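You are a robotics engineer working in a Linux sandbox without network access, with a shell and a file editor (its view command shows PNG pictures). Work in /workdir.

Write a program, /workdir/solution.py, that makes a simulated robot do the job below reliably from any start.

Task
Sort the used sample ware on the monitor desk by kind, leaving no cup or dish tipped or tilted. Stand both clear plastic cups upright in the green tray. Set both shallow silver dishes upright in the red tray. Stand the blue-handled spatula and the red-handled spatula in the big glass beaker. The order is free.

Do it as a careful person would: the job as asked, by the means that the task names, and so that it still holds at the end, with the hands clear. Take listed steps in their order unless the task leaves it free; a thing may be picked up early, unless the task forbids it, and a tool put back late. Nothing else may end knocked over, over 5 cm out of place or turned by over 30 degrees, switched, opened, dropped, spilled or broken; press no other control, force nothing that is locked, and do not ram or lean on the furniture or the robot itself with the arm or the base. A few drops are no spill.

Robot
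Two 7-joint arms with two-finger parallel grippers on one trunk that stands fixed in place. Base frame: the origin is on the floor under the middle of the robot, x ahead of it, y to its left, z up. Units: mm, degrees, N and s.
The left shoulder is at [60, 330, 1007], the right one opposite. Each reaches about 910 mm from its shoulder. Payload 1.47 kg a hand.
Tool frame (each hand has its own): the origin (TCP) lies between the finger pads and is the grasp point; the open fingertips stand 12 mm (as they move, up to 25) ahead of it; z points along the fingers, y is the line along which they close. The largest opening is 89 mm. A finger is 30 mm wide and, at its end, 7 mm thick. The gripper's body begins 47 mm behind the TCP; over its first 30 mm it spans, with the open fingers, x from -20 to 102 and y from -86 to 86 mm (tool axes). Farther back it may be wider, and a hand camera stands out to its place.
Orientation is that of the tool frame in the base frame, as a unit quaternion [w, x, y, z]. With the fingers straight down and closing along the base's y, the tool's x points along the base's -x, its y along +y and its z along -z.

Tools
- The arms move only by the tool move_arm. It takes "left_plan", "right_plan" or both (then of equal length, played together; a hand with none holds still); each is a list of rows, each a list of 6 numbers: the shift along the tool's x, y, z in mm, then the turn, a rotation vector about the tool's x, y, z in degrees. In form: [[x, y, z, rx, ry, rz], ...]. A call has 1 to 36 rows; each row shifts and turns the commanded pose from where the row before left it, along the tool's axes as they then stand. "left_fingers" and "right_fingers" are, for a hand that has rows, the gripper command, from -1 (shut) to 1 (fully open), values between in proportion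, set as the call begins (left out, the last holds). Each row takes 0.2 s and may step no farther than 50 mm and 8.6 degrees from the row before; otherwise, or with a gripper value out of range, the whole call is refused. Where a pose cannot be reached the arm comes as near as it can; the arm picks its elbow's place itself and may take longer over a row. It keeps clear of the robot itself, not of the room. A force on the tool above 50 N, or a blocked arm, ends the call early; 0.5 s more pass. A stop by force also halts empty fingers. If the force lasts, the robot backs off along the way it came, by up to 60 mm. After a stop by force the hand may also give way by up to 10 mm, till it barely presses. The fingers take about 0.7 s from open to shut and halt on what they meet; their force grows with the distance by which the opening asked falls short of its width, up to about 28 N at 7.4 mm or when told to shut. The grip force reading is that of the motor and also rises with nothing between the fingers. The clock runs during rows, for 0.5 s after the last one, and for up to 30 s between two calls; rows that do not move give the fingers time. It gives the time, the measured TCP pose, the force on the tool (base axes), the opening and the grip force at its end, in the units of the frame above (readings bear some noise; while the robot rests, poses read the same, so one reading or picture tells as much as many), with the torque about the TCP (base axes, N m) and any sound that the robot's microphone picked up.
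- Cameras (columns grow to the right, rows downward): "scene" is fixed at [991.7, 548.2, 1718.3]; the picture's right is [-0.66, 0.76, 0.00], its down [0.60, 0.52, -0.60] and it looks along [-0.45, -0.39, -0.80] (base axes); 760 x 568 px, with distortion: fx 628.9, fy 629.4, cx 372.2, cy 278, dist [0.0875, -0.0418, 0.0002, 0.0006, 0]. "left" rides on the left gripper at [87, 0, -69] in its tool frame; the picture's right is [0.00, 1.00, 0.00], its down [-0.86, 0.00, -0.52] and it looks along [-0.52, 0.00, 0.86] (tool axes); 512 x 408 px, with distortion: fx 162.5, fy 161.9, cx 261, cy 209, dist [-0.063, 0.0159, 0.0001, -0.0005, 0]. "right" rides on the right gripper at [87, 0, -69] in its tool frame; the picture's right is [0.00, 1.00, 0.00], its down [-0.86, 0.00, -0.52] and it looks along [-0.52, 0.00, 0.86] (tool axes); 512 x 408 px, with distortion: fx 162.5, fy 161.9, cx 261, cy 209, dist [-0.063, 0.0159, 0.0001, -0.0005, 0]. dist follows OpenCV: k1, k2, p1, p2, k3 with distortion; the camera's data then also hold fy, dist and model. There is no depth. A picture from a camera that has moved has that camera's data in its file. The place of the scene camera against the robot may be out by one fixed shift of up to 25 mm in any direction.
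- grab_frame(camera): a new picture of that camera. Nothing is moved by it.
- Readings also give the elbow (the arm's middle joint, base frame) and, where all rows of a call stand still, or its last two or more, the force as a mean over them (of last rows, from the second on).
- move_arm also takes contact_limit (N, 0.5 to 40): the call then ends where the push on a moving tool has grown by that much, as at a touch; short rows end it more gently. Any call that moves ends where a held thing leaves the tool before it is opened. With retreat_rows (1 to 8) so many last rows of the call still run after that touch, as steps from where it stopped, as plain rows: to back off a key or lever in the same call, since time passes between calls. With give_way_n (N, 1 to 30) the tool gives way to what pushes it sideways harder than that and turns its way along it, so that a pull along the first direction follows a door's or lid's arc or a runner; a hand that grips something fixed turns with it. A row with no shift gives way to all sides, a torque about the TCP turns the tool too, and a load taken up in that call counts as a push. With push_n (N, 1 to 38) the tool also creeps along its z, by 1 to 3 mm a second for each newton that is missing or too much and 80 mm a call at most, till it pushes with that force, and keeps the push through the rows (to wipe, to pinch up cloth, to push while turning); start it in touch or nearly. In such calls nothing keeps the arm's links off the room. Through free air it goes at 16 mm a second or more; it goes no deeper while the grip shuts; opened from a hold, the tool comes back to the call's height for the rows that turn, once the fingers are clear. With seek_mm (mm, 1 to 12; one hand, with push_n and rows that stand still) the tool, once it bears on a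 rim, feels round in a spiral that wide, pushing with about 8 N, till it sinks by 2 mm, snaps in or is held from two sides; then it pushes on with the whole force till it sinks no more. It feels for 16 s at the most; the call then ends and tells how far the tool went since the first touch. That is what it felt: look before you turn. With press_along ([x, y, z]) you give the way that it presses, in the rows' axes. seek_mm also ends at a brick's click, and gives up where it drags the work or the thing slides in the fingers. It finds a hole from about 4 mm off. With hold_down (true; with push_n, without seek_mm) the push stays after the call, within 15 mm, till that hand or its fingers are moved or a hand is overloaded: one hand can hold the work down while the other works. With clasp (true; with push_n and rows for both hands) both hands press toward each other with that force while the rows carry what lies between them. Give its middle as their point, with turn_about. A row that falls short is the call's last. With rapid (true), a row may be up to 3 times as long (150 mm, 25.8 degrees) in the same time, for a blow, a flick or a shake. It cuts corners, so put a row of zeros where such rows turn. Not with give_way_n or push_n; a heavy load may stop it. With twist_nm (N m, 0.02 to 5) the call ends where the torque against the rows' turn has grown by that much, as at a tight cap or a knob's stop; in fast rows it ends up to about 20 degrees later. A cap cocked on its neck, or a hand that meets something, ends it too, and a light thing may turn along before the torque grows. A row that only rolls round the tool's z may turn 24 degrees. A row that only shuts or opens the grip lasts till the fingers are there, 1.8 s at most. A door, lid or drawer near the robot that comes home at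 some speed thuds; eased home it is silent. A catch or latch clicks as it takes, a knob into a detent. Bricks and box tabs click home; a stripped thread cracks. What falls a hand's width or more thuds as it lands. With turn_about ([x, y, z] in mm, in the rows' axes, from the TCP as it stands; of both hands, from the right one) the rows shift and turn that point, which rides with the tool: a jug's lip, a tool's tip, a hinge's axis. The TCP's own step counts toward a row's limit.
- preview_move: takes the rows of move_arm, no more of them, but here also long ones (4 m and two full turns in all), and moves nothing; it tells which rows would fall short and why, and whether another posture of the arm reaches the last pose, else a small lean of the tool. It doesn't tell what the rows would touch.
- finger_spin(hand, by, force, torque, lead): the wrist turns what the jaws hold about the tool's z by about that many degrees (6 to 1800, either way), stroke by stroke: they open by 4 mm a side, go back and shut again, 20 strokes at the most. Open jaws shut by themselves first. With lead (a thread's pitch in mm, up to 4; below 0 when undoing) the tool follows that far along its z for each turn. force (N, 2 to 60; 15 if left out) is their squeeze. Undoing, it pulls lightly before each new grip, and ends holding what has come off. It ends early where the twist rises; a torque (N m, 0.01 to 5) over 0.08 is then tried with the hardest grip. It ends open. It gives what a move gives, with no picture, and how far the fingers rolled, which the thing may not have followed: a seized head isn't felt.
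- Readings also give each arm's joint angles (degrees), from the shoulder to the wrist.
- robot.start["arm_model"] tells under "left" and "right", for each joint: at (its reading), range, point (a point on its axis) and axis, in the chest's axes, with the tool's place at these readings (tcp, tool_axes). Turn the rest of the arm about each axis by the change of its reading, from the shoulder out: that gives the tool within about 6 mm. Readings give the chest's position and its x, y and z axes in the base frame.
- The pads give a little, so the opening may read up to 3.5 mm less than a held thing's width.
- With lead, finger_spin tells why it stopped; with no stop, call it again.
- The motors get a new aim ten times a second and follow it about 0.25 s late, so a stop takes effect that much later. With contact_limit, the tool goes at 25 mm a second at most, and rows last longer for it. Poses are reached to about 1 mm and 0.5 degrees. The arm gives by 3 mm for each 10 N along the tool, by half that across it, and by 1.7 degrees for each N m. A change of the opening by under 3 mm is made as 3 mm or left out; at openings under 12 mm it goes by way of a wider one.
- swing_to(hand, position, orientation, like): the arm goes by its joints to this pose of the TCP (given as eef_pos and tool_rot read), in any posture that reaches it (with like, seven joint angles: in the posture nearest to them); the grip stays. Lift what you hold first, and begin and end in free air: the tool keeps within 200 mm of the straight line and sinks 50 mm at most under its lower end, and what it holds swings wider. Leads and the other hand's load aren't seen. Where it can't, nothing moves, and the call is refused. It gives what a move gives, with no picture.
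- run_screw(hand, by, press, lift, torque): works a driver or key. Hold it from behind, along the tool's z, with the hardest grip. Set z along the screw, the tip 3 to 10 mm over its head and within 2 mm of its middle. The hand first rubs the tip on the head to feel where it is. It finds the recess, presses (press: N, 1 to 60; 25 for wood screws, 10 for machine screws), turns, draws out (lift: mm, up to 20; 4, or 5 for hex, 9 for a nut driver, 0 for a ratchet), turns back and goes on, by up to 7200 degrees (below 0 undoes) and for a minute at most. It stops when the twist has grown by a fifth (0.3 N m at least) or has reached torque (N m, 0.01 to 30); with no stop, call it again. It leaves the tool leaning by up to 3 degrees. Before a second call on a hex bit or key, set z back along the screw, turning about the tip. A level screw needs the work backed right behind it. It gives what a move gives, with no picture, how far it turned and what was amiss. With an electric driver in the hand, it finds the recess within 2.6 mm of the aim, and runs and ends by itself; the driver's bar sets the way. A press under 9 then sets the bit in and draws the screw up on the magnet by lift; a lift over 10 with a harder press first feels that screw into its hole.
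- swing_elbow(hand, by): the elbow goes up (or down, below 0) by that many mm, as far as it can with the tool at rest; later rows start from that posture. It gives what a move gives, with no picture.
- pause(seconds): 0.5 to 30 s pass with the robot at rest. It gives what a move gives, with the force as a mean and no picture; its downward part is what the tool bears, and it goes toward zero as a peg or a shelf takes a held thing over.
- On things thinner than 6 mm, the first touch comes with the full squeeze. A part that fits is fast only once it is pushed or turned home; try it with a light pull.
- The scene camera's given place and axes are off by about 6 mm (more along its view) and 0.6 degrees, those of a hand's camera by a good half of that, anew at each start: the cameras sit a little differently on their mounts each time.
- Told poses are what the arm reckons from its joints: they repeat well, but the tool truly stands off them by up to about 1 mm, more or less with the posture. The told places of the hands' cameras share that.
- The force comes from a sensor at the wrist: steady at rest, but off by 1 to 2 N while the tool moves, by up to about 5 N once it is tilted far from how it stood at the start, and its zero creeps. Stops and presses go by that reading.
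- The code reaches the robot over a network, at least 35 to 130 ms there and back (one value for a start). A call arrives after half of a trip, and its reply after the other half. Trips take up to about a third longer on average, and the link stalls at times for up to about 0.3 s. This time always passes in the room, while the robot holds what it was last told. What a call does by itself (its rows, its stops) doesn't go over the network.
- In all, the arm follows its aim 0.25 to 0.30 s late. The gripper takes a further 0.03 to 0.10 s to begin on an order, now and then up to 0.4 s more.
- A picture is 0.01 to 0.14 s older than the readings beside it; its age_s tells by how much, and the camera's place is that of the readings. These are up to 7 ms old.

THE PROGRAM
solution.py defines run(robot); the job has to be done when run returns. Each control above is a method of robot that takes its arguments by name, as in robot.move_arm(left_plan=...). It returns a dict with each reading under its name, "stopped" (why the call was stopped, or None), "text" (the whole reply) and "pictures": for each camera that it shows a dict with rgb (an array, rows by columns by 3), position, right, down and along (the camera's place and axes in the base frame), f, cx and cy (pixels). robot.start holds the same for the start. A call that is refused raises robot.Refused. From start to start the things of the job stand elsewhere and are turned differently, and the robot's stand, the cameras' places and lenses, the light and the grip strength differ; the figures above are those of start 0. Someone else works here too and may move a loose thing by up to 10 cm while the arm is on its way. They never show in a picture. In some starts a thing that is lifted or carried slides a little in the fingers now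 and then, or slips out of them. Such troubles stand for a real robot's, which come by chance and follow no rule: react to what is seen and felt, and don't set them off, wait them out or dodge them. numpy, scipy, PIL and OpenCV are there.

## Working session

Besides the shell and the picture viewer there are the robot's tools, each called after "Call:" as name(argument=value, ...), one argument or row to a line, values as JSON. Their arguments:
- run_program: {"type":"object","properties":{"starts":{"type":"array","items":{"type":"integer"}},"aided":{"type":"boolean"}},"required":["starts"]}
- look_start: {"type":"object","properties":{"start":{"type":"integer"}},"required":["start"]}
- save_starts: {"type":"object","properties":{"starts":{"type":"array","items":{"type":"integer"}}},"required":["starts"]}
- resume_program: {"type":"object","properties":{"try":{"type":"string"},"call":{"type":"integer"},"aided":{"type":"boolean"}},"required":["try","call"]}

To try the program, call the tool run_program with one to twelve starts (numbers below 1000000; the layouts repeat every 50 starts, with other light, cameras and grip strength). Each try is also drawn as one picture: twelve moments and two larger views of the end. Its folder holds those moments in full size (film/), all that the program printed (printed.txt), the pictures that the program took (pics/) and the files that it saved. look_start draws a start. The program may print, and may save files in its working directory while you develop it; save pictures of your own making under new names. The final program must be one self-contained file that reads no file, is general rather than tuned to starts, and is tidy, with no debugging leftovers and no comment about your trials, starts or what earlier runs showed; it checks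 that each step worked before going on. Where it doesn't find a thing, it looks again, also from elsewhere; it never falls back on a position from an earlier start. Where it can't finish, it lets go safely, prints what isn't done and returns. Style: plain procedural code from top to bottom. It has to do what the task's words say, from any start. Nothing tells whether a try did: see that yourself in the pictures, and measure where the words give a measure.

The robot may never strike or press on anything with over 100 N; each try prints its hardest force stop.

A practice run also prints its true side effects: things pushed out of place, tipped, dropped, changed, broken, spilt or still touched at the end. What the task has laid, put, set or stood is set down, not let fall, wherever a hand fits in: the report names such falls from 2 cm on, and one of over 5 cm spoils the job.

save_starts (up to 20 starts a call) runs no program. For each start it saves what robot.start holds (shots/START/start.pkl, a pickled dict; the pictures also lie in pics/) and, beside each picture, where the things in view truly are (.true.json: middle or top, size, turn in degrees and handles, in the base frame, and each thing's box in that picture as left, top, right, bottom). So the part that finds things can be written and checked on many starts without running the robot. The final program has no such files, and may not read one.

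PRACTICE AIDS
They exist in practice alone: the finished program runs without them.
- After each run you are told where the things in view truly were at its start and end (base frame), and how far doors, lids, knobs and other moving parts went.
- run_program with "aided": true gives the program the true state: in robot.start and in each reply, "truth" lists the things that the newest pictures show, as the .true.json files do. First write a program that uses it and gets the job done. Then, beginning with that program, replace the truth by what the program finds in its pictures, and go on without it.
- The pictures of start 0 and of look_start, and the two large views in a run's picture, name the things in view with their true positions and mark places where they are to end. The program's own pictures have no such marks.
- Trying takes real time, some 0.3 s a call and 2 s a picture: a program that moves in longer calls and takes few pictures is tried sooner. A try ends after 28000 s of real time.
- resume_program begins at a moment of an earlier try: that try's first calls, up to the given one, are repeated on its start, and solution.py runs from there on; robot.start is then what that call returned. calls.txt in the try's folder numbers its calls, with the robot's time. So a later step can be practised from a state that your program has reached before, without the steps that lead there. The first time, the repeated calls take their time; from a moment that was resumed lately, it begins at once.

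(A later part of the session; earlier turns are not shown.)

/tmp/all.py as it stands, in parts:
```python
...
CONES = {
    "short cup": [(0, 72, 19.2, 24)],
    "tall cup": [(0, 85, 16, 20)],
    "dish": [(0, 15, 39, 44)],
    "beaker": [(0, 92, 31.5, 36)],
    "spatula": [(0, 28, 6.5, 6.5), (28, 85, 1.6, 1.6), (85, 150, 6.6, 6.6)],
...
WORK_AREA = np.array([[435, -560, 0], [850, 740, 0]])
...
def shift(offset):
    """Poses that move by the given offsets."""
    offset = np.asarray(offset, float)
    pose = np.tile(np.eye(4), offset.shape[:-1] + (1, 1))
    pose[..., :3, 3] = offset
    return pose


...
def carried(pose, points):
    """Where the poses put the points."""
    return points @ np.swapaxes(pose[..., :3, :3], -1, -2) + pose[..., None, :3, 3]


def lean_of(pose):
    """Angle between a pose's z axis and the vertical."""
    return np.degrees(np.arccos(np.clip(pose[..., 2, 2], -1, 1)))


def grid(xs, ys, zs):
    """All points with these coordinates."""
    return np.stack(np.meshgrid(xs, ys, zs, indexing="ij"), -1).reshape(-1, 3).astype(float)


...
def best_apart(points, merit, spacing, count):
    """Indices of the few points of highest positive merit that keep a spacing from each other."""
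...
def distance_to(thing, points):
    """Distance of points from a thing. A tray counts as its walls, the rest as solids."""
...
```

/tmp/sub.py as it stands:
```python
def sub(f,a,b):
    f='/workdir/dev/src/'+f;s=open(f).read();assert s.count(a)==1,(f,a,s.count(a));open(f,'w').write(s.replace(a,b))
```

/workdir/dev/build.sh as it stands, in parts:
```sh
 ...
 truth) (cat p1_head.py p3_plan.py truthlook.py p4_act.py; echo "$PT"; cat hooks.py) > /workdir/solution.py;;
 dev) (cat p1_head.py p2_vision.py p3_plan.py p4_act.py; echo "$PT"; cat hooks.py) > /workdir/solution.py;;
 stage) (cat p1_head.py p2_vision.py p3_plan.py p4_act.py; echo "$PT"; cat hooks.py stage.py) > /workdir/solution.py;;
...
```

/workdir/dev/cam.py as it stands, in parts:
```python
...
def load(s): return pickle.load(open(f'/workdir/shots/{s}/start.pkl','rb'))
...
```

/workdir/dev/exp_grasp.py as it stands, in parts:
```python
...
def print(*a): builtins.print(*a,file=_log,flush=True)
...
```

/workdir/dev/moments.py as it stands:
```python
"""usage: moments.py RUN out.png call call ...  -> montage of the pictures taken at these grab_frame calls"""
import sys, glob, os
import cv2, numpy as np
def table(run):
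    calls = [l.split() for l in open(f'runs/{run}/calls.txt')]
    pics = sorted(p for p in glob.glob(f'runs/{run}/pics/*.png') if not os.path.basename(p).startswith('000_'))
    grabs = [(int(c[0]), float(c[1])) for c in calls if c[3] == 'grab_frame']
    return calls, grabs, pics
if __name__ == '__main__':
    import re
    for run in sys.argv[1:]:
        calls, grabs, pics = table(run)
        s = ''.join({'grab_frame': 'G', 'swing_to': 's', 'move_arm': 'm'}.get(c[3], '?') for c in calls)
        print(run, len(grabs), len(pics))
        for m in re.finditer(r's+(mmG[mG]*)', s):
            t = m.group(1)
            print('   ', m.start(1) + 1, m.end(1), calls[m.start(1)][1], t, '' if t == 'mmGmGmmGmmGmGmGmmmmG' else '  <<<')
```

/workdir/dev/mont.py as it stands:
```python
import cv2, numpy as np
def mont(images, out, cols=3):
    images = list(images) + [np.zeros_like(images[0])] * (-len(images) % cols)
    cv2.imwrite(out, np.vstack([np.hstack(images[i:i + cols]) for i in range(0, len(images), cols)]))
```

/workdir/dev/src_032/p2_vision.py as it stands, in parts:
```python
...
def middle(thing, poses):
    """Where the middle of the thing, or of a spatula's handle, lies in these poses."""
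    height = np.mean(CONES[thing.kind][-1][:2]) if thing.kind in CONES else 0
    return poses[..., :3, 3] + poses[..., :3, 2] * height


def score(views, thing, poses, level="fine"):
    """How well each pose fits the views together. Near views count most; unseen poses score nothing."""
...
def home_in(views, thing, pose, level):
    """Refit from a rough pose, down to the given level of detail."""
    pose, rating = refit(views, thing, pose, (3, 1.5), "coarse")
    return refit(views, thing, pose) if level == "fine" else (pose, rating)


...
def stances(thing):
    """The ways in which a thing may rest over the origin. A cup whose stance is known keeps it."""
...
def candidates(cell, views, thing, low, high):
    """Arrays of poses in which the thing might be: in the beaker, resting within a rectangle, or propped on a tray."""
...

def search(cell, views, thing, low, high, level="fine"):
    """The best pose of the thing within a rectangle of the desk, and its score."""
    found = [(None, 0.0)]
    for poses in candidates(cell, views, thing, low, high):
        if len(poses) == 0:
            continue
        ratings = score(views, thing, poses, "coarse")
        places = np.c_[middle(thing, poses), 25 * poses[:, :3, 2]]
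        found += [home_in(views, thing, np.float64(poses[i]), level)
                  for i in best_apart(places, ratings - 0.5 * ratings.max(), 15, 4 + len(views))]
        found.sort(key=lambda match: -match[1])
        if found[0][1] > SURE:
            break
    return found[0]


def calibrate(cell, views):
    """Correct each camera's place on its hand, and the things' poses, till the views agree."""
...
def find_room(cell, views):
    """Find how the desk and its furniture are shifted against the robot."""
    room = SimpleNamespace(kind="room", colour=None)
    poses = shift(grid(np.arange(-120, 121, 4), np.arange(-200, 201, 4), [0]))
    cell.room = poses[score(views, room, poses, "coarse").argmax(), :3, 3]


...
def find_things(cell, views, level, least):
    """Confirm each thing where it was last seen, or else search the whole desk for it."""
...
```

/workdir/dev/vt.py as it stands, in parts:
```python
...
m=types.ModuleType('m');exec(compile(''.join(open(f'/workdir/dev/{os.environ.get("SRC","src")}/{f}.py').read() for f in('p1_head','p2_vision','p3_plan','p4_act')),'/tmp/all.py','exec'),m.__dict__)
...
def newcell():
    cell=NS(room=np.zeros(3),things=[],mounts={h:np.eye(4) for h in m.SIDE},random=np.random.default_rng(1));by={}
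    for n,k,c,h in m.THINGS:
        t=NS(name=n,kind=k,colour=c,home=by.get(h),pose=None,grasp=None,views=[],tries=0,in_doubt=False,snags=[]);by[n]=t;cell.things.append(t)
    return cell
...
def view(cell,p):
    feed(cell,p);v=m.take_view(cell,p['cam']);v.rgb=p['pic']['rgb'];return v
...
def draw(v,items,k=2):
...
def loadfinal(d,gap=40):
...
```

```bash
cd /workdir; cat dev/src/p4_act.py
```

```text
# ---------------------------------------------------------------- moving

def tool_pose(cell, hand):
    """The hand's measured pose."""
    pose = shift(cell.reading[hand + "_eef_pos"])
    pose[:3, :3] = Rotation.from_quat(np.roll(cell.reading[hand + "_tool_rot"], -1)).as_matrix()
    return pose


def joints_of(cell, hand):
    """The arm's measured joint angles."""
    return np.array(cell.reading[hand + "_joint angles"], float)


def apart(pose, other):
    """How far two poses differ, with a degree counted as a millimetre."""
    return norm((pose - other)[:3] * [40, 40, 40, 1])


def move(cell, hand, poses, step=22.0, **options):
    """Go in straight lines through the poses. True if the hand arrived without being stopped."""
    rows, here = [], tool_pose(cell, hand)
    for pose in poses:
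        change = inv(here) @ pose
        spin = Rotation.from_matrix(change[:3, :3]).as_rotvec(degrees=True)
        count = int(max(norm(change[:3, 3]) / step, norm(spin) / 7)) + 1
        for back in turn(spin, -np.arange(count) / count):
            rows.append((np.r_[back[:3, :3] @ change[:3, 3], spin] / count).tolist())
        here = pose
    for first in range(0, len(rows), 36):
        cell.reading = cell.robot.move_arm(**{hand + "_plan": rows[first:first + 36]}, **options)
        if cell.reading["stopped"]:
            return False
    return apart(tool_pose(cell, hand), here) < 5


def grip(cell, hand, gap):
    """Ask for a finger gap and wait for the fingers."""
    cell.reading = cell.robot.move_arm(**{hand + "_plan": [[0.0] * 6] * 3, hand + "_fingers": gap / 44.5 - 1})


def holds(cell, hand, thing):
    """Whether the fingers stand as they do on this thing."""
    return GAPS[thing.kind][2] < cell.reading[hand + "_finger_gap"] < GAPS[thing.kind][3]


def back_off(cell, hand, distance=HOVER):
    """Draw the hand back along its fingers."""
    move(cell, hand, [tool_pose(cell, hand) @ along(Z, -distance)])


def swing(cell, hand, joints):
    """Go by the joints to a posture. True if the arm arrived without being stopped."""
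    tool = forward(cell.arms[hand], joints[None])[0][0]
    try:
        cell.reading = cell.robot.swing_to(
            hand=hand, position=tool[:3, 3].tolist(), like=joints.tolist(),
            orientation=np.roll(Rotation.from_matrix(tool[:3, :3]).as_quat(), 1).tolist())
    except cell.robot.Refused:
        return False
    return not cell.reading["stopped"]


def raise_elbow(cell, hand):
    """Free an arm that was stopped: lift the hand a little and bring the elbow back up."""
    tool = along(Z, 15) @ tool_pose(cell, hand)
    swing(cell, hand, solve(cell.arms[hand], tool[None], joints_of(cell, hand)[None], 20, 0.6)[0][0])


def travel(cell, hand, goal):
    """Swing the empty hand to a posture, by a short way that leaves much room."""
    arm, start = cell.arms[hand], joints_of(cell, hand)
    gap = cell.reading[hand + "_finger_gap"]
    if np.abs(goal - start).max() < 3:
        return True
    ways = [[goal]]
    for lift in (10, 20, 35):
        raised = lift * (np.arange(7) == 1)
        ways += [[start - raised, goal - raised, goal], [start - raised, arm.rest, goal - raised, goal]]
    costs = []
    for way in ways:
        path = np.concatenate([np.linspace(a, b, 24) for a, b in zip([start] + way, way)])
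        room = clearance(cell, hand, path, gap, None)
        blocked = room.min() < min(room[0], room[-1], 20) - 25
        costs.append(np.inf if blocked else np.exp(-room / 12).sum() + 0.3 * len(way))
    if np.isinf(min(costs)):
        return False
    way = ways[int(np.argmin(costs))]
    return all(swing(cell, hand, joints) for a, b in zip([start] + way, way)
               for joints in np.linspace(a, b, 2 + int(np.abs(b - a)[:6].max() / 45))[1:])


def bring(cell, hand, goal):
    """Swing one hand to a posture, with the other arm out of the way."""
    other = "right" if hand == "left" else "left"
    return travel(cell, other, cell.arms[other].rest) and travel(cell, hand, goal)


# ---------------------------------------------------------------- taking and putting

def take(cell, plan):
    """Come in on the thing, correcting the aim by sight, and close the fingers on it."""
    hand, thing, planned = plan.hand, plan.thing, plan.thing.pose
    opening, squeeze = plan.opening, GAPS[thing.kind][1]
    if not bring(cell, hand, plan.hover):
        return False
    grip(cell, hand, opening)
    for back in (HOVER, 45, 0):
        aim = thing.pose
        tool = aim @ plan.grasp @ along(Z, -back)
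        if back > 0:
            move(cell, hand, [tool])
        else:
            move(cell, hand, [tool @ along(Z, -42)])
            move(cell, hand, [tool], step=5, contact_limit=4)
        look(cell, hand)
        as_planned = apart(thing.pose, planned) < 15 and apart(tool_pose(cell, hand), tool) < 4
        if thing.in_doubt or may_stay(cell, thing) or not as_planned:
            back_off(cell, hand, HOVER - back)
            return False
    if apart(thing.pose, aim) < 7:
        grip(cell, hand, squeeze)
        if holds(cell, hand, thing):
            thing.grasp = inv(aim) @ tool_pose(cell, hand)
            return True
        grip(cell, hand, opening)
    back_off(cell, hand)
    thing.in_doubt, thing.views = True, []
    look(cell, hand)
    return False


def carry(cell, hand, thing, to_home):
    """Take the held thing over its place, looking on the way. Gives its set-down pose, or None."""
    plan = plan_carry(cell, hand, joints_of(cell, hand), thing, thing.grasp, to_home)
    if plan is None:
        return None
    end = plan.end
    others = [(other, other.pose) for other in cell.things if other is not thing and other.pose is not None]
    grasp = thing.grasp
    far = norm((plan.route - plan.route[-1])[:, :3, 3], axis=1) > 110
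    for leg in (plan.route[far], plan.route[~far]):
        if len(leg) == 0:
            continue
        if not move(cell, hand, leg) or not holds(cell, hand, thing):
            return None
        look(cell, hand, thing)
        if thing.grasp is not grasp or any(apart(other.pose, pose) > 12 for other, pose in others):
            return None
        if to_home and thing.home.in_doubt:
            return None
    if to_home:
        spots = home_spots(cell, thing)
        offsets = spots - plan.spot
        if len(spots) == 0 or norm(offsets, axis=1).min() > 15:
            return None
        end = shift(offsets[norm(offsets, axis=1).argmin()]) @ end
    return end


def set_down(cell, hand, thing, end):
    """Lower the held thing till it touches. True if it touched where the floor should be."""
    tool = end @ thing.grasp
    above = along(Z, tool_pose(cell, hand)[2, 3] - tool[2, 3]) @ tool
    if not move(cell, hand, [above]):
        return False
    early, late = TOUCH_RANGE[thing.kind]
    if thing.kind == "spatula":
        early += min(8 * len(thing.snags), 22)
    for _ in range(2):
        move(cell, hand, [along(Z, -late) @ tool], step=4, contact_limit=2.5)
        if not holds(cell, hand, thing):
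            return False
        if tool_pose(cell, hand)[2, 3] - tool[2, 3] < early:
            return True
    thing.snags.append(end[:3, 3])
    move(cell, hand, [above])
    return False


def put(cell, plan):
    """Lift the thing, carry it to its place, let go of it there and see how it stands."""
    hand, thing, placed = plan.hand, plan.thing, None
    move(cell, hand, [along(Z, CARRY_HEIGHTS[0]) @ tool_pose(cell, hand)])
    for attempt in range(7):
        if placed is None and holds(cell, hand, thing):
            if cell.reading["stopped"]:
                raise_elbow(cell, hand)
            look(cell, hand, thing)
            end = carry(cell, hand, thing, plan.to_home and attempt < 4 and not thing.home.in_doubt)
            if end is not None and set_down(cell, hand, thing, end):
                placed = end
    if placed is None and holds(cell, hand, thing):
        move(cell, hand, [along(Z, -200) @ tool_pose(cell, hand)], step=4, contact_limit=3)
    thing.pose, thing.in_doubt, thing.views = placed, True, []
    grip(cell, hand, GAPS[thing.kind][4])
    back_off(cell, hand)
    look(cell, hand)


def run(robot):
    """Sort the ware, then park the arms and say what is not done."""
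    cell = SimpleNamespace(robot=robot, reading=robot.start, room=np.zeros(3), things=[],
                           arms={hand: read_arm(robot.start, hand) for hand in SIDE},
                           mounts={hand: np.eye(4) for hand in SIDE}, random=np.random.default_rng(1))
    for arm in cell.arms.values():
        arm.rest = posture(arm, facing_down([340, 520 * arm.side, 1150], 0, 0)[None])[0]
    for name, kind, colour, home in THINGS:
        home = next((thing for thing in cell.things if thing.name == home), None)
        cell.things.append(SimpleNamespace(name=name, kind=kind, colour=colour, home=home, pose=None,
                                           in_doubt=False, views=[], grasp=None, tries=0, snags=[]))

    survey(cell)
    plan = next_plan(cell)
    while plan is not None:
        plan.thing.tries += 1
        if take(cell, plan):
            put(cell, plan)
        unsure = any(thing.in_doubt for thing in cell.things) or plan.thing.tries > 1 and not is_home(plan.thing)
        plan = None if unsure else next_plan(cell)
        if plan is None:
            survey(cell)
            plan = next_plan(cell)

    for hand, arm in cell.arms.items():
        travel(cell, hand, arm.rest)
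    undone = [thing.name for thing in cell.things if thing.home is not None and not is_home(thing)]
    print("Not done: " + ", ".join(undone) if undone else "All the ware is sorted.")
```

```bash
cd /workdir; cat dev/vt.py; cat /tmp/sub.py; ls; ls */032_start508 2>/dev/null; nproc; free -g
```

```text
"offline harness for vision"
import sys,time,types,pickle,numpy as np,cv2,os
sys.path.insert(0,'/workdir/dev')
from layouts import poses_from_truth
from mont import mont
m=types.ModuleType('m');exec(compile(''.join(open(f'/workdir/dev/{os.environ.get("SRC","src")}/{f}.py').read() for f in('p1_head','p2_vision','p3_plan','p4_act')),'/tmp/all.py','exec'),m.__dict__)
open('/tmp/all.py','w').write(''.join(open(f'/workdir/dev/{os.environ.get("SRC","src")}/{f}.py').read() for f in('p1_head','p2_vision','p3_plan','p4_act')))
np.set_printoptions(suppress=True,precision=1,linewidth=200)
NS=types.SimpleNamespace
def newcell():
    cell=NS(room=np.zeros(3),things=[],mounts={h:np.eye(4) for h in m.SIDE},random=np.random.default_rng(1));by={}
    for n,k,c,h in m.THINGS:
        t=NS(name=n,kind=k,colour=c,home=by.get(h),pose=None,grasp=None,views=[],tries=0,in_doubt=False,snags=[]);by[n]=t;cell.things.append(t)
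    return cell
def feed(cell,p):
    cell.reading=p['rep'];cell.robot=NS(grab_frame=lambda camera:{'pictures':{camera:p['pic']}})
def view(cell,p):
    feed(cell,p);v=m.take_view(cell,p['cam']);v.rgb=p['pic']['rgb'];return v
def loadrun(d): return pickle.load(open(f'/workdir/runs/{d}/pics.pkl','rb'))['pics']
def err(t,T):
    "distance to the nearest true thing of that kind"
    if t.pose is None: return None
    P,_=poses_from_truth(m,T);L=P.get(t.name if t.kind=='tray' else t.kind,[])
    if not L: return np.nan
    d=[np.linalg.norm((m.middle(t,t.pose)-m.middle(t,p))[:2]) for p in L];return min(d)
def draw(v,items,k=2):
    im=v.rgb[:,:,::-1].astype(np.float32);im=(255*(im/255)**0.8*(0.6+0.4*np.pad(v.open/v.open.max(),((0,408-len(v.open)),(0,0)))[...,None])).astype(np.uint8);im=cv2.resize(im,None,fx=k,fy=k,interpolation=cv2.INTER_CUBIC)
    for t,pose,col in items:
        if pose is None: continue
        P,D,W=m.outline(t.kind,m.carried(np.linalg.inv(pose),v.camera[None,:3,3]))
        u,w,_=m.pixels(v,m.carried(pose[None],P))
        for a,b,c in zip(u[0],w[0],W[0]):
            if c>0.05 and abs(a)<999 and abs(b)<999: cv2.circle(im,(int((a*k+(k-1)/2)*8),int((b*k+(k-1)/2)*8)),7,col,-1,cv2.LINE_AA,3)
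    return im
def loadfinal(d,gap=40):
    "pictures of a run that saved no readings: the tool pose follows from the camera's"
    import json
    from moments import table
    from scipy.spatial.transform import Rotation as Ro
    calls,grabs,pics=table(d);out=[]
    def cam(j):
        C=m.shift(j['position']);C[:3,:3]=np.transpose([j['right'],j['down'],j['along']]);return C
    M=m.shift([87,0,-69]);M[:3,:3]=np.transpose([[0,1,0],[-0.8556,0,-0.5176],[-0.5176,0,0.8556]])
    for (n,t),p in zip(grabs,pics):
        j=json.load(open(p[:-4]+'.json'));h=p.split('_')[-1][:-4];j['rgb']=cv2.imread(p)[:,:,::-1].copy()
        T=cam(j)@np.linalg.inv(M)
        out.append(dict(call=n,cam=h,pic=j,rep={h+'_eef_pos':T[:3,3],h+'_tool_rot':np.roll(Ro.from_matrix(T[:3,:3]).as_quat(),1),h+'_finger_gap':89 if n<27 else gap}))
    return out
def sub(f,a,b):
    f='/workdir/dev/src/'+f;s=open(f).read();assert s.count(a)==1,(f,a,s.count(a));open(f,'w').write(s.replace(a,b))
dev
pics
runs
shots
solution.py
start0
calls.txt
film
film.png
pics
printed.txt
solution.py
2
               total        used        free      shared  buff/cache   available
Mem:               3           0           3           0           0           3
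Swap:              0           0           0
```

```bash
cd /workdir; cat dev/src/p3_plan.py
```

```text
# ---------------------------------------------------------------- room for the hand and what it holds

def fingertip(gap):
    """How far the fingertips stand ahead of the TCP."""
    return 25 - 13 * ((gap - 15) / 74) ** 2


def hand_spheres(gap):
    """The hand as spheres (x, y, z, radius) in the tool frame."""
    half, tip = gap / 2, fingertip(gap)
    side = [(x, half + radius, tip - back, radius)
            for back, radius in ((3.5, 3.5), (14, 5.5), (27, 7), (42, 8))
            for x in (radius - 15, 0, 15 - radius)]
    side += [(0, half + 16, tip - 62, 17), (0, 46 + half / 2, -70, 19), (0, 26, -74, 29), (0, 16, -112, 41)]
    body = [(0, 0, -160, 52), (0, 0, -220, 56), (0, 0, -275, 56), (-36, 0, -100, 25)]
    camera = [(85, 0, -85, 27), (55, 0, -108, 25)]
    return np.array(side + [(x, -y, z, radius) for x, y, z, radius in side] + body + camera)


def skin_points(kind, spacing=25):
    """Points on the surface of a round thing, in rings some way apart."""
    rings = []
    for z0, z1, r0, r1 in CONES[kind]:
        angles = np.linspace(0, 2 * np.pi, 3 + int(r1 / 3), endpoint=False)
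        for share in np.linspace(0, 1, 2 + int((z1 - z0) / spacing)):
            radius = r0 + share * (r1 - r0)
            rings += [(radius * np.cos(a), radius * np.sin(a), z0 + share * (z1 - z0)) for a in angles]
    return np.array(rings)


def beyond(*excess):
    """Distance from a solid, given how far a point lies outside it along each of its directions."""
    return np.sqrt(sum(np.maximum(e, 0) ** 2 for e in excess)) + np.minimum(np.maximum.reduce(excess), 0)


def distance_to(thing, points):
    """Distance of points from a thing. A tray counts as its walls, the rest as solids."""
    x, y, z = (inv(thing.pose)[:3, :3] @ (points.reshape(-1, 3) - thing.pose[:3, 3]).T).astype(np.float32)
    if thing.kind == "tray":
        wall = np.abs(np.maximum(np.abs(x) - TRAY_HALF[0], np.abs(y) - TRAY_HALF[1])) - 1.5
        return beyond(wall, z - TRAY_HEIGHT).reshape(points.shape[:-1])
    distances = []
    for z0, z1, r0, r1 in CONES[thing.kind]:
        wall = np.sqrt(x * x + y * y) - r0 - (r1 - r0) * np.clip((z - z0) / (z1 - z0), 0, 1)
        distances.append(beyond(wall - 1, np.maximum(z0 - z, z - z1)))
    return np.minimum.reduce(distances).reshape(points.shape[:-1])


def off_furniture(cell, points):
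    """Distance of points from the furniture."""
    room = np.moveaxis(points - cell.room, -1, 0).astype(np.float32)
    return np.minimum.reduce([beyond(*[np.maximum(a - p, p - b) for p, a, b in zip(room, low, high)])
                              for low, high in FURNITURE])


def free_space(cell, points, *ignored):
    """Distance of points from the furniture and from all things but the ignored ones."""
    distances = [distance_to(thing, points) for thing in cell.things
                 if thing.pose is not None and not any(thing is other for other in ignored)]
    return np.minimum.reduce(distances + [off_furniture(cell, points)])


def clearance(cell, hand, joints, gap, ignored):
    """Least free space round the arm and its hand."""
    tools, points, axes = forward(cell.arms[hand], joints)
    spheres = hand_spheres(gap)
    forearm = points[:, 4:5] + axes[:, 4:5] * SIDE[hand] * np.array([[0], [70], [140], [210], [280]])
    wrist = points[:, 5:6] + axes[:, 5:6] * np.array([[-65], [65]])
    centres = np.concatenate([carried(tools, spheres[:, :3]), forearm, wrist, points[:, 3:4]], 1)
    radii = np.r_[spheres[:, 3], np.full(8, 62)]
    over_desk = (centres[..., 2] - radii - DESK)[:, radii > 10].min(1)
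    upper_arm = points[:, 1:2] - SIDE[hand] * UPPER_ARM @ axes[:, 1:3] - cell.room
    rim = line_points(list(zip(CHAIR_RIM, CHAIR_RIM[1:])))[0]
    off_chair = cdist(upper_arm.reshape(-1, 3), rim).reshape(len(joints), -1).min(1) - RIM_DISTANCE
    return np.minimum.reduce([(free_space(cell, centres, ignored) - radii).min(1), over_desk, 2 * off_chair])


def penalty(margin, scale):
    """A cost that grows as a margin shrinks and is infinite where none is left."""
    return np.where(margin > 0, np.exp(-np.abs(margin) / scale), np.inf)


def follow(cell, hand, joints, paths, gap, ignored):
    """Joint angles at the end of each path of tool poses, and its cost."""
    arm = cell.arms[hand]
    costs = []
    for tools in np.swapaxes(paths, 0, 1):
        joints, miss = solve(arm, tools, joints, 4)
        play = np.minimum(joints - arm.limits[0], arm.limits[1] - joints).min(1)
        play = np.minimum.reduce([play, joints[:, 3] - 30, 150 - joints[:, 5], np.abs(joints[:, 5]) + 8])
        cost = np.where(miss < 2, 4 * penalty(play - 6, 12), np.inf)
        costs.append(cost + 8 * penalty(clearance(cell, hand, joints, gap, ignored) - 0.5, 10))
    return joints, np.max(costs, 0) + np.mean(costs, 0)


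def load_cost(cell, thing, paths, ignored=None):
    """Cost of each path of a held thing's poses, by how near it comes to other things."""
    costs = 4 * penalty(free_space(cell, carried(paths, skin_points(thing.kind)), thing, ignored).min(2), 10)
    return costs.max(1) + costs.mean(1)


def sweep_cost(cell, thing, grasp, path):
    """Cost of a path of tool poses, by how near hand and load come to things between its ends, in fine steps."""
    skin = carried(inv(grasp), skin_points(thing.kind, 7))
    spheres = np.r_[hand_spheres(GAPS[thing.kind][3]), np.c_[skin, np.zeros(len(skin))]]
    centres = carried(path, spheres[:, :3])
    room = (free_space(cell, np.linspace(centres[:-1], centres[1:], 8), thing) - spheres[:, 3]).min(2)
    wanted = min(room[0, 0], room[-1, -1], 8)
    return max(wanted - room.min(), 0) if room.min() > min(wanted - 2, 1) else np.inf


# ---------------------------------------------------------------- choosing grasps, places and routes

def across(thing, gap, about, slant, roll=0, back=28, depth=25):
    """A grasp across a lying thing, some way back from its top, as deep as the ground allows."""
    _, height, _, radius = CONES[thing.kind][-1]
    axis = thing.pose[:3, 2]
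    centre = thing.pose[:3, 3] + axis * (height - back)
    tips = facing_down(centre, np.degrees(np.arctan2(axis[1], axis[0])) + about, slant) @ turn(X, roll)
    lowest = max(centre[2] - 0.92 * radius, DESK) + 2 + np.abs(tips[2, :2]) @ [15, gap / 2]
    tips[2, 3] = max(lowest, centre[2] - depth)
    return inv(thing.pose) @ tips @ along(Z, -fingertip(GAPS[thing.kind][2]))


def grasps(thing, to_home):
    """Manners of holding the thing: a cost, the gap to come in with, and tool poses in the thing's frame."""
    gap, spins = GAPS[thing.kind][0], turn(Z, np.arange(0, 360, 15))
    if thing.kind == "dish":
        pinch = shift([0, 40, 6.5]) @ turn(X, -20) @ DOWN @ along(Z, -24.5)
        return [(0, gap, spins @ pinch), (0.3, gap, spins @ pinch @ turn(Z, 180))]
    if lean_of(thing.pose) < 60:
        rim = (CONES[thing.kind][-1][1] - 12) * Z
        return [(tilt / 50, gap, spins @ facing_down(rim, 0, tilt)) for tilt in (10, 25, 40)]
    manners = [(cost, gap, across(thing, gap, about, slant)[None]) for about, slant, cost in LYING_GRASPS]
    if not to_home:
        gap, most = TIGHT_GRASPS[thing.kind]
        ways = grid(np.arange(-40, 41, 20), [-most, 0, most], [15, 32, 50])
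        manners += [(15 + np.abs(ways[:, 1]) / 4, gap, np.array([across(thing, gap, about, *way, 8) for way in ways]))
                    for about in (0, 180)]
    return manners


def fellows(cell, thing):
    """The other things in sight that belong in the same tray or beaker."""
    return [other for other in cell.things
            if other.home is thing.home and other is not thing and other.pose is not None]


def home_spots(cell, thing, least=1.0):
    """Spots in the thing's tray or beaker, with some least margin, that leave room for its fellow."""
    home = thing.home
    if home.kind == "beaker":
        return carried(home.pose, FLOOR["beaker"] * Z[None])
    radius = CONES[thing.kind][-1][3] + 1
    local = grid(np.arange(-70, 71), np.arange(-40, 41), [FLOOR["tray"]])
    spots = carried(home.pose, local)
    margin = free_space(cell, spots + 14 * Z, thing) - radius
    if not any(map(is_home, fellows(cell, thing))):
        margin = np.minimum(margin, 2 * (norm(local[:, :2], axis=1) - radius))
    return spots[best_apart(spots, margin - max(least, 0.4 * margin.max()), 25, 6)]


def into_beaker(cell, thing, poses):
    """The poses of a spatula, each shifted to where it goes in farthest from the glass and its fellow."""
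    _, height, foot_radius, top_radius = CONES["beaker"][0]
    poses = shift(grid(np.arange(-24, 25, 4), np.arange(-24, 25, 4), [0]))[:, None] @ poses
    spine = carried(poses, grid([0], [0], [0, 14, 28, 50, 70, 88, 105, 125, 145]))
    girth = np.array([7, 6.5, 6.5, 2, 2, 6.5, 6.5, 6.5, 6.5])
    x, y, z = np.moveaxis(spine - thing.home.pose[:3, 3], -1, 0)
    glass = beyond(foot_radius + (top_radius - foot_radius) * z / height - 1 - np.hypot(x, y), z - height)
    margin = (glass - girth).min(2)
    inside = margin > 2
    for fellow in filter(is_home, fellows(cell, thing)):
        way_in = spine[inside] + grid([0], [0], np.arange(0, OVER_BEAKER, 10))[:, None, None]
        margin[inside] = np.minimum(margin[inside], (distance_to(fellow, way_in) - girth).min((0, 2)))
    return poses[margin.argmax(0), np.arange(poses.shape[1])], margin.max(0)


def desk_spots(cell, thing):
    """Free spots on the desk that both arms reach."""
    spots = grid(cell.room[0] + DESK_EDGE + np.arange(80, 250, 10), np.arange(-150, 151, 10), [DESK])
    margin = np.minimum(free_space(cell, spots + 10 * Z, thing), 110) - 55
    return spots[best_apart(spots, margin - 0.15 * np.abs(spots[:, 1] - 50 * np.sign(thing.home.pose[1, 3])), 50, 6)]


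def attitude(start, lean, spin, share=1.0):
    """The start pose moved to the origin, then brought to a lean and spun about the vertical, or part of the way."""
    hinge = np.cross(Z, start[:3, 2]) + 1e-6 * X
    righted = turn(hinge / norm(hinge), share * (lean - lean_of(start)))
    return turn(Z, share * spin) @ righted @ shift(-start[:3, 3]) @ start


def set_downs(cell, hand, joints, thing, grasp, to_home):
    """The few cheapest ways to set the held thing down, at home or on a free spot of the desk."""
    arm = cell.arms[hand]
    spots = home_spots(cell, thing) if to_home else desk_spots(cell, thing)
    if len(spots) == 0:
        return []
    start = forward(arm, joints[None])[0][0] @ inv(grasp)
    laid = not to_home and (thing.kind == "spatula" or lean_of(start) > 60)
    base, top, r0, r1 = CONES[thing.kind][-1]
    leans = [90 - np.degrees((r1 - r0) / (top - base))] if laid else SPATULA_LEANS if thing.kind == "spatula" else [0]
    rank, lean, spin = grid(range(len(spots)), leans, np.arange(-270, 271, 15)).T
    spots = spots[rank.astype(int)]
    placed = shift(spots) @ attitude(start, lean, spin)
    cost, entry, entered = 0.15 * rank + np.abs(spin) / 120, CARRY_HEIGHTS[0], None
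    if laid:
        placed = along(Z, (r0 + r1) / 2) @ placed @ along(Z, -top / 2)
        cost += 3 * (1 - placed[:, :3, 2] @ EASY_AXIS[thing.kind])
    elif thing.kind == "spatula":
        placed, margin = into_beaker(cell, thing, placed)
        cost, entry, entered = cost + 16 * penalty(margin + 3, 6), OVER_BEAKER, thing.home

    tools, rise = placed @ grasp, along(Z, np.linspace(0, entry, 6))
    down = posture(arm, tools)
    cost += load_cost(cell, thing, rise @ placed[:, None], entered)
    cost += follow(cell, hand, down, rise @ tools[:, None], GAPS[thing.kind][3], thing)[1]
    cost += follow(cell, hand, down, withdrawal(tools), GAPS[thing.kind][4], thing)[1]
    wrist_turn = down[:, 6] - joints[6] + joints[0] - down[:, 0]
    cost += np.where(np.abs(wrist_turn - arm.side * spin) < 150, 0, np.inf)
    cost += sum(12 * np.exp(-norm(placed[:, :3, 3] - snag, axis=1) / 12) for snag in thing.snags)
    for fellow in fellows(cell, thing) if to_home else []:
        away = norm(spots - fellow.pose[:3, 3], axis=1)
        cost += (away.max() - away) / 50
    return [SimpleNamespace(cost=cost[i], spot=spots[i], lean=lean[i], spin=spin[i], pose=placed[i],
                            joints=down[i], entry=entry)
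            for i in np.argsort(cost)[:6] if np.isfinite(cost[i])]


def routes_to(start, end):
    """Paths of a thing's poses from a start to over a set-down, with each one's height and bow."""
    height, bow, late = np.array([(height, *bow) for height in CARRY_HEIGHTS for bow in BOWS]).T[..., None]
    share = np.linspace(0, 1, 15)
    line = (end.pose - start)[:3, 3] * [1, 1, 0]
    across = np.cross(Z, line) / (norm(line) + 30)
    feet = start[:3, 3] + share[:, None] * line + (bow * np.sin(np.pi * share ** late))[..., None] * across
    gone, to_go = (np.clip(part * norm(line) - 70, 0, None) for part in (share, 1 - share))
    feet[..., 2] = np.maximum(DESK + height, np.maximum(start[2, 3] - gone, DESK + end.entry - to_go))
    return shift(feet) @ attitude(start, end.lean, end.spin, share), height[:, 0], bow[:, 0]


def plan_carry(cell, hand, joints, thing, grasp, to_home):
    """Cheapest set-down for the held thing, with the route of tool poses that leads over it."""
    ends = set_downs(cell, hand, joints, thing, grasp, to_home)
    if not ends:
        return None
    start = forward(cell.arms[hand], joints[None])[0][0] @ inv(grasp)
    routes, height, bow = map(np.concatenate, zip(*[routes_to(start, end) for end in ends]))
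    ends = [end for end in ends for _ in range(len(routes) // len(ends))]
    paths = np.concatenate([routes, [[end.pose] for end in ends]], 1) @ grasp
    lifted = solve(cell.arms[hand], paths[:, 0], np.tile(joints, (len(paths), 1)), 4)[0]
    arrived, cost = follow(cell, hand, lifted, paths, GAPS[thing.kind][3], thing)
    cost += load_cost(cell, thing, routes) + [end.cost for end in ends]

    elbow_drift = np.abs(arrived[:, 2] - [end.joints[2] for end in ends])
    off_desk = np.clip(cell.room[0] + DESK_EDGE + 60 - routes[..., 0, 3], 0, None).mean(1)
    below = middle(thing, routes) * [1, 1, 0] + (DESK + 8) * Z
    over_things = (free_space(cell, below, thing) < 45).mean(1) * norm(below[:, -1] - below[:, 0], axis=1)
    cost += np.clip(elbow_drift - 30, 0, None) / 8 + off_desk / 5 + over_things / 80 + np.abs(bow) / 200
    cost += (height - CARRY_HEIGHTS[0]) / (5 if "cup" in thing.kind else 20)
    checked = np.full(len(cost), np.inf)
    for way in np.argsort(cost):
        if cost[way] < checked.min():
            checked[way] = cost[way] + sweep_cost(cell, thing, grasp, np.r_[[start @ grasp], paths[way, :-1]])
    way = checked.argmin()
    if not np.isfinite(checked[way]):
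        return None
    return SimpleNamespace(cost=checked[way], route=paths[way, :-1], end=ends[way].pose, spot=ends[way].spot)


def withdrawal(tools):
    """Paths that back away along the fingers."""
    return tools[:, None] @ along(Z, [0, -15, -35, -70, -HOVER])


def plan_pick(cell, thing, to_home):
    """Cheapest hand and grasp that catches nothing else as it closes, and from which the thing can be carried on."""
    plans = []
    for hand, arm in cell.arms.items():
        for awkwardness, opening, manner in grasps(thing, to_home):
            tools = thing.pose @ manner
            joints = posture(arm, tools)
            hover, cost = follow(cell, hand, joints, withdrawal(tools), opening, thing)
            for gap in np.linspace(opening, GAPS[thing.kind][2] + 3, 4)[1:]:
                cost[clearance(cell, hand, joints, gap, thing) < -1] = np.inf
            cost += np.abs(joints[:, 6]) / 120 + awkwardness + thing.tries * cell.random.random(len(cost))
            for i in np.argsort(cost)[:2]:
                carry = np.isfinite(cost[i]) and plan_carry(cell, hand, joints[i], thing, manner[i], to_home)
                if carry:
                    plans.append(SimpleNamespace(cost=cost[i] + carry.cost, thing=thing, hand=hand,
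                                                 grasp=manner[i], opening=opening, hover=hover[i], to_home=to_home))
    return min(plans, key=lambda plan: plan.cost, default=None)


def next_plan(cell):
    """The first easy transfer that is left to do, or else the least hard. Spatulas rather go last."""
    plans = []
    for thing in cell.things:
        if thing.home is None or thing.pose is None or thing.home.pose is None:
            continue
        if thing.tries < MOST_TRIES and not may_stay(cell, thing):
            plan = plan_pick(cell, thing, True)
            if plan is None or "cup" in thing.kind and lean_of(thing.pose) > 60 and plan.cost > 15 + 5 * thing.tries:
                plan = plan_pick(cell, thing, False) or plan
            if plan is not None:
                detour = 0 if plan.to_home else 15 if len(home_spots(cell, thing)) > 0 else 50
                plans.append((plan.cost + detour + 10 * (thing.kind == "spatula"), plan))
                if plan.to_home and plan.cost < 10:
                    break
    return min(plans, key=lambda entry: entry[0], default=(0, None))[1]


def is_home(thing):
    """Whether the thing, as last seen, stands where and as it should."""
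    if thing.pose is None or thing.home.pose is None:
        return False
    if thing.kind == "spatula":
        return distance_to(thing.home, carried(thing.pose, 55 * Z[None]))[0] < 3 and lean_of(thing.pose) < 50
    inside = over_tray(thing.home, thing.pose[None, :3, 3], -CONES[thing.kind][0][2])[0]
    return inside and thing.pose[2, 3] < DESK + FLOOR["tray"] + 7 and lean_of(thing.pose) < 7


def may_stay(cell, thing):
    """Whether the thing is at home and not in the way of a fellow that is still to come."""
    return is_home(thing) and all(is_home(fellow) or len(home_spots(cell, fellow, 2.0)) > 0
                                  for fellow in fellows(cell, thing))
```

```bash
cd /workdir; python3 dev/moments.py 032_start508 | head -80; cat runs/032_start508/printed.txt
```

```text
032_start508 165 165
    27 46 67.1 mmGmGmmGmmGmGmGmmmmG 
    48 64 100.4 mmGmGmmGmmGmGmmmG   <<<
    92 97 191.8 mmGmGm   <<<
    99 118 220.0 mmGmGmmGmmGmGmGmmmmG 
    120 134 280.0 mmGmGmmGmmGmmmG   <<<
    168 187 370.6 mmGmGmmGmmGmGmGmmmmG 
    192 211 416.7 mmGmGmmGmmGmGmGmmmmG 
    216 235 458.1 mmGmGmmGmmGmGmGmmmmG 
    242 250 506.6 mmGmGmmGm   <<<
    281 292 576.6 mmGmGmmGmmmG   <<<
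    323 331 652.8 mmGmGmmGm   <<<
    363 366 723.2 mmGm   <<<
    397 405 777.7 mmGmGmmGm   <<<
    436 444 844.1 mmGmGmmGm   <<<
    476 481 915.5 mmGmGm   <<<
Not done: short cup
```

```bash
cd /workdir; cp -r dev/src dev/src_032_bak 2>/dev/null; python3 - <<'E'
exec(open('/tmp/sub.py').read())
sub('p2_vision.py','''def search(cell, views, thing, low, high, level="fine"):
    """The best pose of the thing within a rectangle of the desk, and its score."""
''','''def has_room(cell, thing, poses):
    """Which poses are possible, in that a cup does not pass through the other cup or the beaker."""
    possible = np.ones(len(poses), bool)
    for other in cell.things if "cup" in thing.kind else []:
        if other is not thing and other.pose is not None and ("cup" in other.kind or other.kind == "beaker"):
            _, height, radius, _ = CONES[thing.kind][0]
            spine = carried(poses, grid([0], [0], np.linspace(radius, height - radius, 3)))
            possible &= distance_to(other, spine).min(1) > radius - 7
    return possible


def search(cell, views, thing, low, high, level="fine"):
    """The best pose of the thing within a rectangle of the desk, and its score."""
''')
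sub('p2_vision.py','''    for poses in candidates(cell, views, thing, low, high):
        if len(poses) == 0:
''','''    for poses in candidates(cell, views, thing, low, high):
        poses = poses[has_room(cell, thing, poses)]
        if len(poses) == 0:
''')
E
cat > /tmp/v8.py <<'E'
import sys;sys.path.insert(0,'/workdir/dev')
from vt import *
P=loadfinal('032_start508',40);cell=newcell()
cell.room,cell.mounts,ps=pickle.load(open('/tmp/c508.pkl','rb'))
for t,p in zip(cell.things,ps): t.pose=p
tall,short=cell.things[3:5]
flat=m.stances(short)[-1]
lo,hi=map(int,sys.argv[1:3])
Q=[p for p in P if lo<=p['call']<=hi];V=[view(cell,p) for p in Q]
t0=time.time()
m.find_things(cell,V,'fine',m.FAINT);print('after find_things',[(t.name,None if t.pose is None else m.middle(t,t.pose).round()) for t in cell.things],time.time()-t0)
short.pose=None
ps=(m.shift(m.grid(np.arange(440,480,4),np.arange(345,380,4),[785]))[:,None]@flat).reshape(-1,4,4);r=m.score(V,short,ps,'coarse')
q,f=m.home_in(V,short,ps[r.argmax()],'fine');print(lo,len(V),'true coarse %.2f fine %.2f'%(r.max(),f),m.middle(short,q),q[:3,2],[round(float(m.score([v],short,q[None])[0]),2) for v in V])
print([np.linalg.norm(v.camera[:3,3]-m.middle(short,q)).round() for v in V])
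found=[]
for poses in m.candidates(cell,V,short,cell.room+m.WORK_AREA[0],cell.room+m.WORK_AREA[1]):
    poses=poses[m.has_room(cell,short,poses)]
    ratings=m.score(V,short,poses,'coarse');places=np.c_[m.middle(short,poses),25*poses[:,:3,2]]
    found+=[m.home_in(V,short,np.float64(poses[i]),'fine') for i in m.best_apart(places,ratings-0.5*ratings.max(),15,4+len(V))]
found.sort(key=lambda x:-x[1])
for g,f in found[:10]: print('  %.2f'%f,m.middle(short,g),m.lean_of(g).round(),m.has_room(cell,short,g[None]))
E
export OMP_NUM_THREADS=1; (time python3 /tmp/v8.py 62 90) > /tmp/o1 2>&1 & (time python3 /tmp/v8.py 251 279) > /tmp/o2 2>&1; wait; cat /tmp/o1 /tmp/o2
```

```text
after find_things [('green tray', array([571., 547., 785.])), ('red tray', array([ 665., -372.,  785.])), ('beaker', array([770., 268., 831.])), ('tall cup', array([607., 548., 830.])), ('short cup', array([520., 591., 814.])), ('first dish', array([520., 150., 792.])), ('second dish', array([ 711., -129.,  792.])), ('red spatula', array([ 466., -147.,  791.])), ('blue spatula', array([530.,  72., 791.]))] 52.477076053619385
62 11 true coarse 0.26 fine 0.37 [455.1 361.  806.6] [-1.   0.1  0.1] [0.43, 0.41, 0.2, 0.33, 0.19, 0.18, 0.0, 0.0, 0.0, 0.0, 0.26]
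[np.float64(332.0), np.float64(332.0), np.float64(332.0), np.float64(315.0), np.float64(405.0), np.float64(470.0), np.float64(802.0), np.float64(861.0), np.float64(831.0), np.float64(556.0), np.float64(498.0)]
  0.30 [519.9 591.  814.4] 72.0 [ True]
  0.30 [630.5 495.2 809.6] 86.0 [ True]
  0.30 [614.4 501.6 814.4] 72.0 [ True]
  0.30 [610.4 486.3 814.4] 72.0 [ True]
  0.28 [500.9 519.3 814.4] 72.0 [ True]
  0.27 [488.4 536.3 809.6] 86.0 [ True]
  0.27 [ 826.9 -177.4  806.6] 86.0 [ True]
  0.26 [525.8 604.9 814.4] 72.0 [ True]
  0.26 [636.6 571.5 814.4] 72.0 [ True]
  0.26 [802.2 328.6 806.6] 86.0 [ True]

real	1m44.732s
user	1m38.804s
sys	0m4.597s
after find_things [('green tray', array([570., 548., 785.])), ('red tray', array([ 665., -372.,  785.])), ('beaker', array([770., 268., 831.])), ('tall cup', array([607., 547., 830.])), ('short cup', array([613., 498., 814.])), ('first dish', array([ 685., -415.,  796.])), ('second dish', array([ 675., -321.,  796.])), ('red spatula', array([787., 298., 891.])), ('blue spatula', array([802., 290., 889.]))] 53.01588821411133
251 10 true coarse 0.24 fine 0.26 [452.4 361.4 806.6] [ 1.  -0.2  0.1] [0.38, 0.08, 0.23, 0.2, 0.16, 0.0, 0.0, 0.0, 0.0, 0.14]
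[np.float64(333.0), np.float64(332.0), np.float64(316.0), np.float64(406.0), np.float64(470.0), np.float64(803.0), np.float64(861.0), np.float64(831.0), np.float64(556.0), np.float64(499.0)]
  0.34 [613.  497.6 814.4] 72.0 [ True]
  0.33 [ 618.8 -435.9  809.6] 86.0 [ True]
  0.32 [610.1 486.5 814.4] 72.0 [ True]
  0.32 [635.8 570.2 814.4] 72.0 [ True]
  0.31 [641.  555.4 817.4] 72.0 [ True]
  0.28 [526.  589.9 814.4] 72.0 [ True]
  0.28 [ 618.3 -321.3  809.6] 86.0 [ True]
  0.28 [631.1 493.9 809.6] 86.0 [ True]
  0.27 [629.1 502.4 817.4] 72.0 [ True]
  0.26 [ 617.3 -304.6  809.6] 86.0 [ True]

real	1m41.216s
user	1m35.494s
sys	0m4.485s
```

```bash
cd /workdir; cat > /tmp/v9.py <<'E'
import sys;sys.path.insert(0,'/workdir/dev')
from vt import *
P=loadfinal('032_start508',40);cell=newcell()
cell.room,cell.mounts,ps=pickle.load(open('/tmp/c508.pkl','rb'));print(cell.room)
for t,p in zip(cell.things,ps): t.pose=p
tall,short=cell.things[3:5]
lo,hi=map(int,sys.argv[1:3])
Q=[p for p in P if lo<=p['call']<=hi];V=[view(cell,p) for p in Q];print([p['call'] for p in Q])
true=np.array([455,361,806])
for poses in m.candidates(cell,V,short,cell.room+m.WORK_AREA[0],cell.room+m.WORK_AREA[1]):
    poses=poses[m.has_room(cell,short,poses)]
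    ratings=m.score(V,short,poses,'coarse');places=np.c_[m.middle(short,poses),25*poses[:,:3,2]]
    d=np.linalg.norm(places[:,:3]-true,axis=1);print(len(poses),'max',ratings.max(),'near',d.min(),ratings[d<15].max() if (d<15).any() else None, places[:,0].min())
    print([(places[i,:3].round().tolist(),round(float(ratings[i]),2)) for i in m.best_apart(places,ratings-0.5*ratings.max(),15,4+len(V))])
flat=m.stances(short)[-1]
ps=(m.shift(m.grid(np.arange(440,480,4),np.arange(345,380,4),[785]))[:,None]@flat).reshape(-1,4,4);r=m.score(V,short,ps,'coarse')
q,f=m.home_in(V,short,ps[r.argmax()],'fine')
mont([draw(V[i],[(short,q,(0,0,255))],2)[:636] for i in (0,3)],'/tmp/m5.png',1)
E
export OMP_NUM_THREADS=1; python3 /tmp/v9.py 62 90; grep -i -n "spare\|cup" runs/032_start508/calls.txt | head -3
```

```text
[0. 0. 0.]
[64, 66, 69, 72, 74, 76, 80, 83, 86, 88, 90]
13531 max 0.23164560127239064 near 15.441085926008926 None 435.0
[([642.0, -341.0, 824.0], 0.23), ([613.0, 506.0, 824.0], 0.2), ([779.0, -471.0, 821.0], 0.19), ([630.0, -329.0, 824.0], 0.19), ([725.0, 234.0, 821.0], 0.17), ([500.0, 56.0, 821.0], 0.17), ([731.0, 305.0, 821.0], 0.17), ([589.0, -323.0, 821.0], 0.16), ([648.0, -424.0, 824.0], 0.16), ([435.0, -169.0, 821.0], 0.16), ([595.0, 512.0, 824.0], 0.15), ([435.0, -145.0, 821.0], 0.15), ([512.0, 3.0, 821.0], 0.15), ([524.0, 554.0, 824.0], 0.15), ([506.0, 26.0, 821.0], 0.15)]
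482602 max 0.3360102280616043 near 3.7130903764136303 0.24046622155221556 434.9999854564667
[([630.0, 494.0, 810.0], 0.34), ([648.0, -317.0, 810.0], 0.32), ([802.0, 323.0, 807.0], 0.29), ([500.0, 62.0, 807.0], 0.28), ([636.0, -299.0, 810.0], 0.28), ([636.0, -447.0, 810.0], 0.28), ([530.0, 583.0, 810.0], 0.28), ([512.0, 530.0, 810.0], 0.28), ([826.0, -175.0, 807.0], 0.27), ([506.0, 74.0, 807.0], 0.27), ([648.0, 488.0, 810.0], 0.27), ([488.0, 536.0, 810.0], 0.27), ([648.0, -436.0, 810.0], 0.26), ([518.0, 530.0, 810.0], 0.26), ([500.0, 80.0, 807.0], 0.26)]
24397 max 0.27491829552199626 near 94.80559991524828 None 406.4334288099157
[([511.0, 540.0, 814.0], 0.27), ([609.0, 504.0, 817.0], 0.27), ([522.0, 585.0, 814.0], 0.27), ([521.0, 586.0, 814.0], 0.25), ([624.0, 505.0, 814.0], 0.24), ([507.0, 517.0, 817.0], 0.24), ([529.0, 601.0, 817.0], 0.24), ([622.0, 482.0, 820.0], 0.23), ([510.0, 532.0, 817.0], 0.23), ([628.0, 500.0, 820.0], 0.21), ([638.0, 499.0, 814.0], 0.21), ([608.0, 488.0, 814.0], 0.21), ([495.0, 540.0, 814.0], 0.21), ([535.0, 619.0, 817.0], 0.2), ([507.0, 590.0, 814.0], 0.2)]
```

```bash
cd /workdir; python3 - <<'E'
exec(open('/tmp/sub.py').read())
sub('p2_vision.py','ratings.max(), 15, 4 + len(views))]','ratings.max(), 15, 5 * len(views))]')
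E
cat > /tmp/v10.py <<'E'
import sys;sys.path.insert(0,'/workdir/dev')
from vt import *
P=loadfinal('032_start508',40);cell=newcell()
cell.room,cell.mounts,ps=pickle.load(open('/tmp/c508.pkl','rb'))
for t,p in zip(cell.things,ps): t.pose=p
tall,short=cell.things[3:5]
for lo,hi in ((65,90),(135,165)):
    Q=[p for p in P if lo<=p['call']<=hi];V=[view(cell,p) for p in Q];t0=time.time()
    g,f=m.search(cell,V,short,cell.room+m.WORK_AREA[0],cell.room+m.WORK_AREA[1]);print(lo,len(V),'%.2f'%f,m.middle(short,g),g[:3,2],time.time()-t0,flush=True)
E
cat > /tmp/v11.py <<'E'
import sys;sys.path.insert(0,'/workdir/dev')
from vt import *
for d in sys.argv[1:]:
    P=loadfinal(d,40);cell=newcell();V=[view(cell,p) for p in P[:8]];t0=time.time()
    m.find_room(cell,V);m.find_things(cell,V,'coarse',m.SEEN);m.calibrate(cell,V);m.find_things(cell,V,'fine',m.SEEN)
    print(d,round(time.time()-t0),[None if t.pose is None else m.middle(t,t.pose)[:2].round().astype(int).tolist() for t in cell.things],flush=True)
E
export OMP_NUM_THREADS=1; (python3 /tmp/v10.py) > /tmp/o1 2>&1 & (python3 /tmp/v11.py 032_start500 032_start503 032_start505; SRC=src_032 python3 /tmp/v11.py 032_start500 032_start503 032_start505) > /tmp/o2 2>&1; wait; cat /tmp/o1 /tmp/o2
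```

```text
65 10 0.33 [613.4 502.1 817.4] [ 0.9 -0.3  0.3] 46.846092224121094
135 10 0.35 [614.2 502.1 817.4] [ 0.9 -0.3  0.3] 43.99369692802429
032_start500 14 [[627, 529], [548, -336], [517, 304], [673, 30], [638, 221], [520, 150], [710, -129], [614, -57], [545, 11]]
032_start503 14 [[622, 505], [519, -294], [758, 187], [676, 52], [664, 225], [502, 178], [711, -127], [599, 44], [613, -77]]
032_start505 12 [[582, 458], [586, -368], [777, 380], [636, 43], [674, 176], [525, 212], [711, -128], [492, -155], [502, -28]]
032_start500 13 [[627, 529], [548, -336], [517, 304], [673, 30], [638, 221], [520, 150], [710, -129], [614, -57], [545, 11]]
032_start503 13 [[622, 505], [519, -294], [758, 187], [676, 52], [664, 225], [502, 178], [711, -127], [599, 44], [613, -77]]
032_start505 13 [[582, 458], [586, -368], [777, 380], [636, 43], [674, 176], [525, 212], [711, -128], [492, -155], [502, -28]]
```

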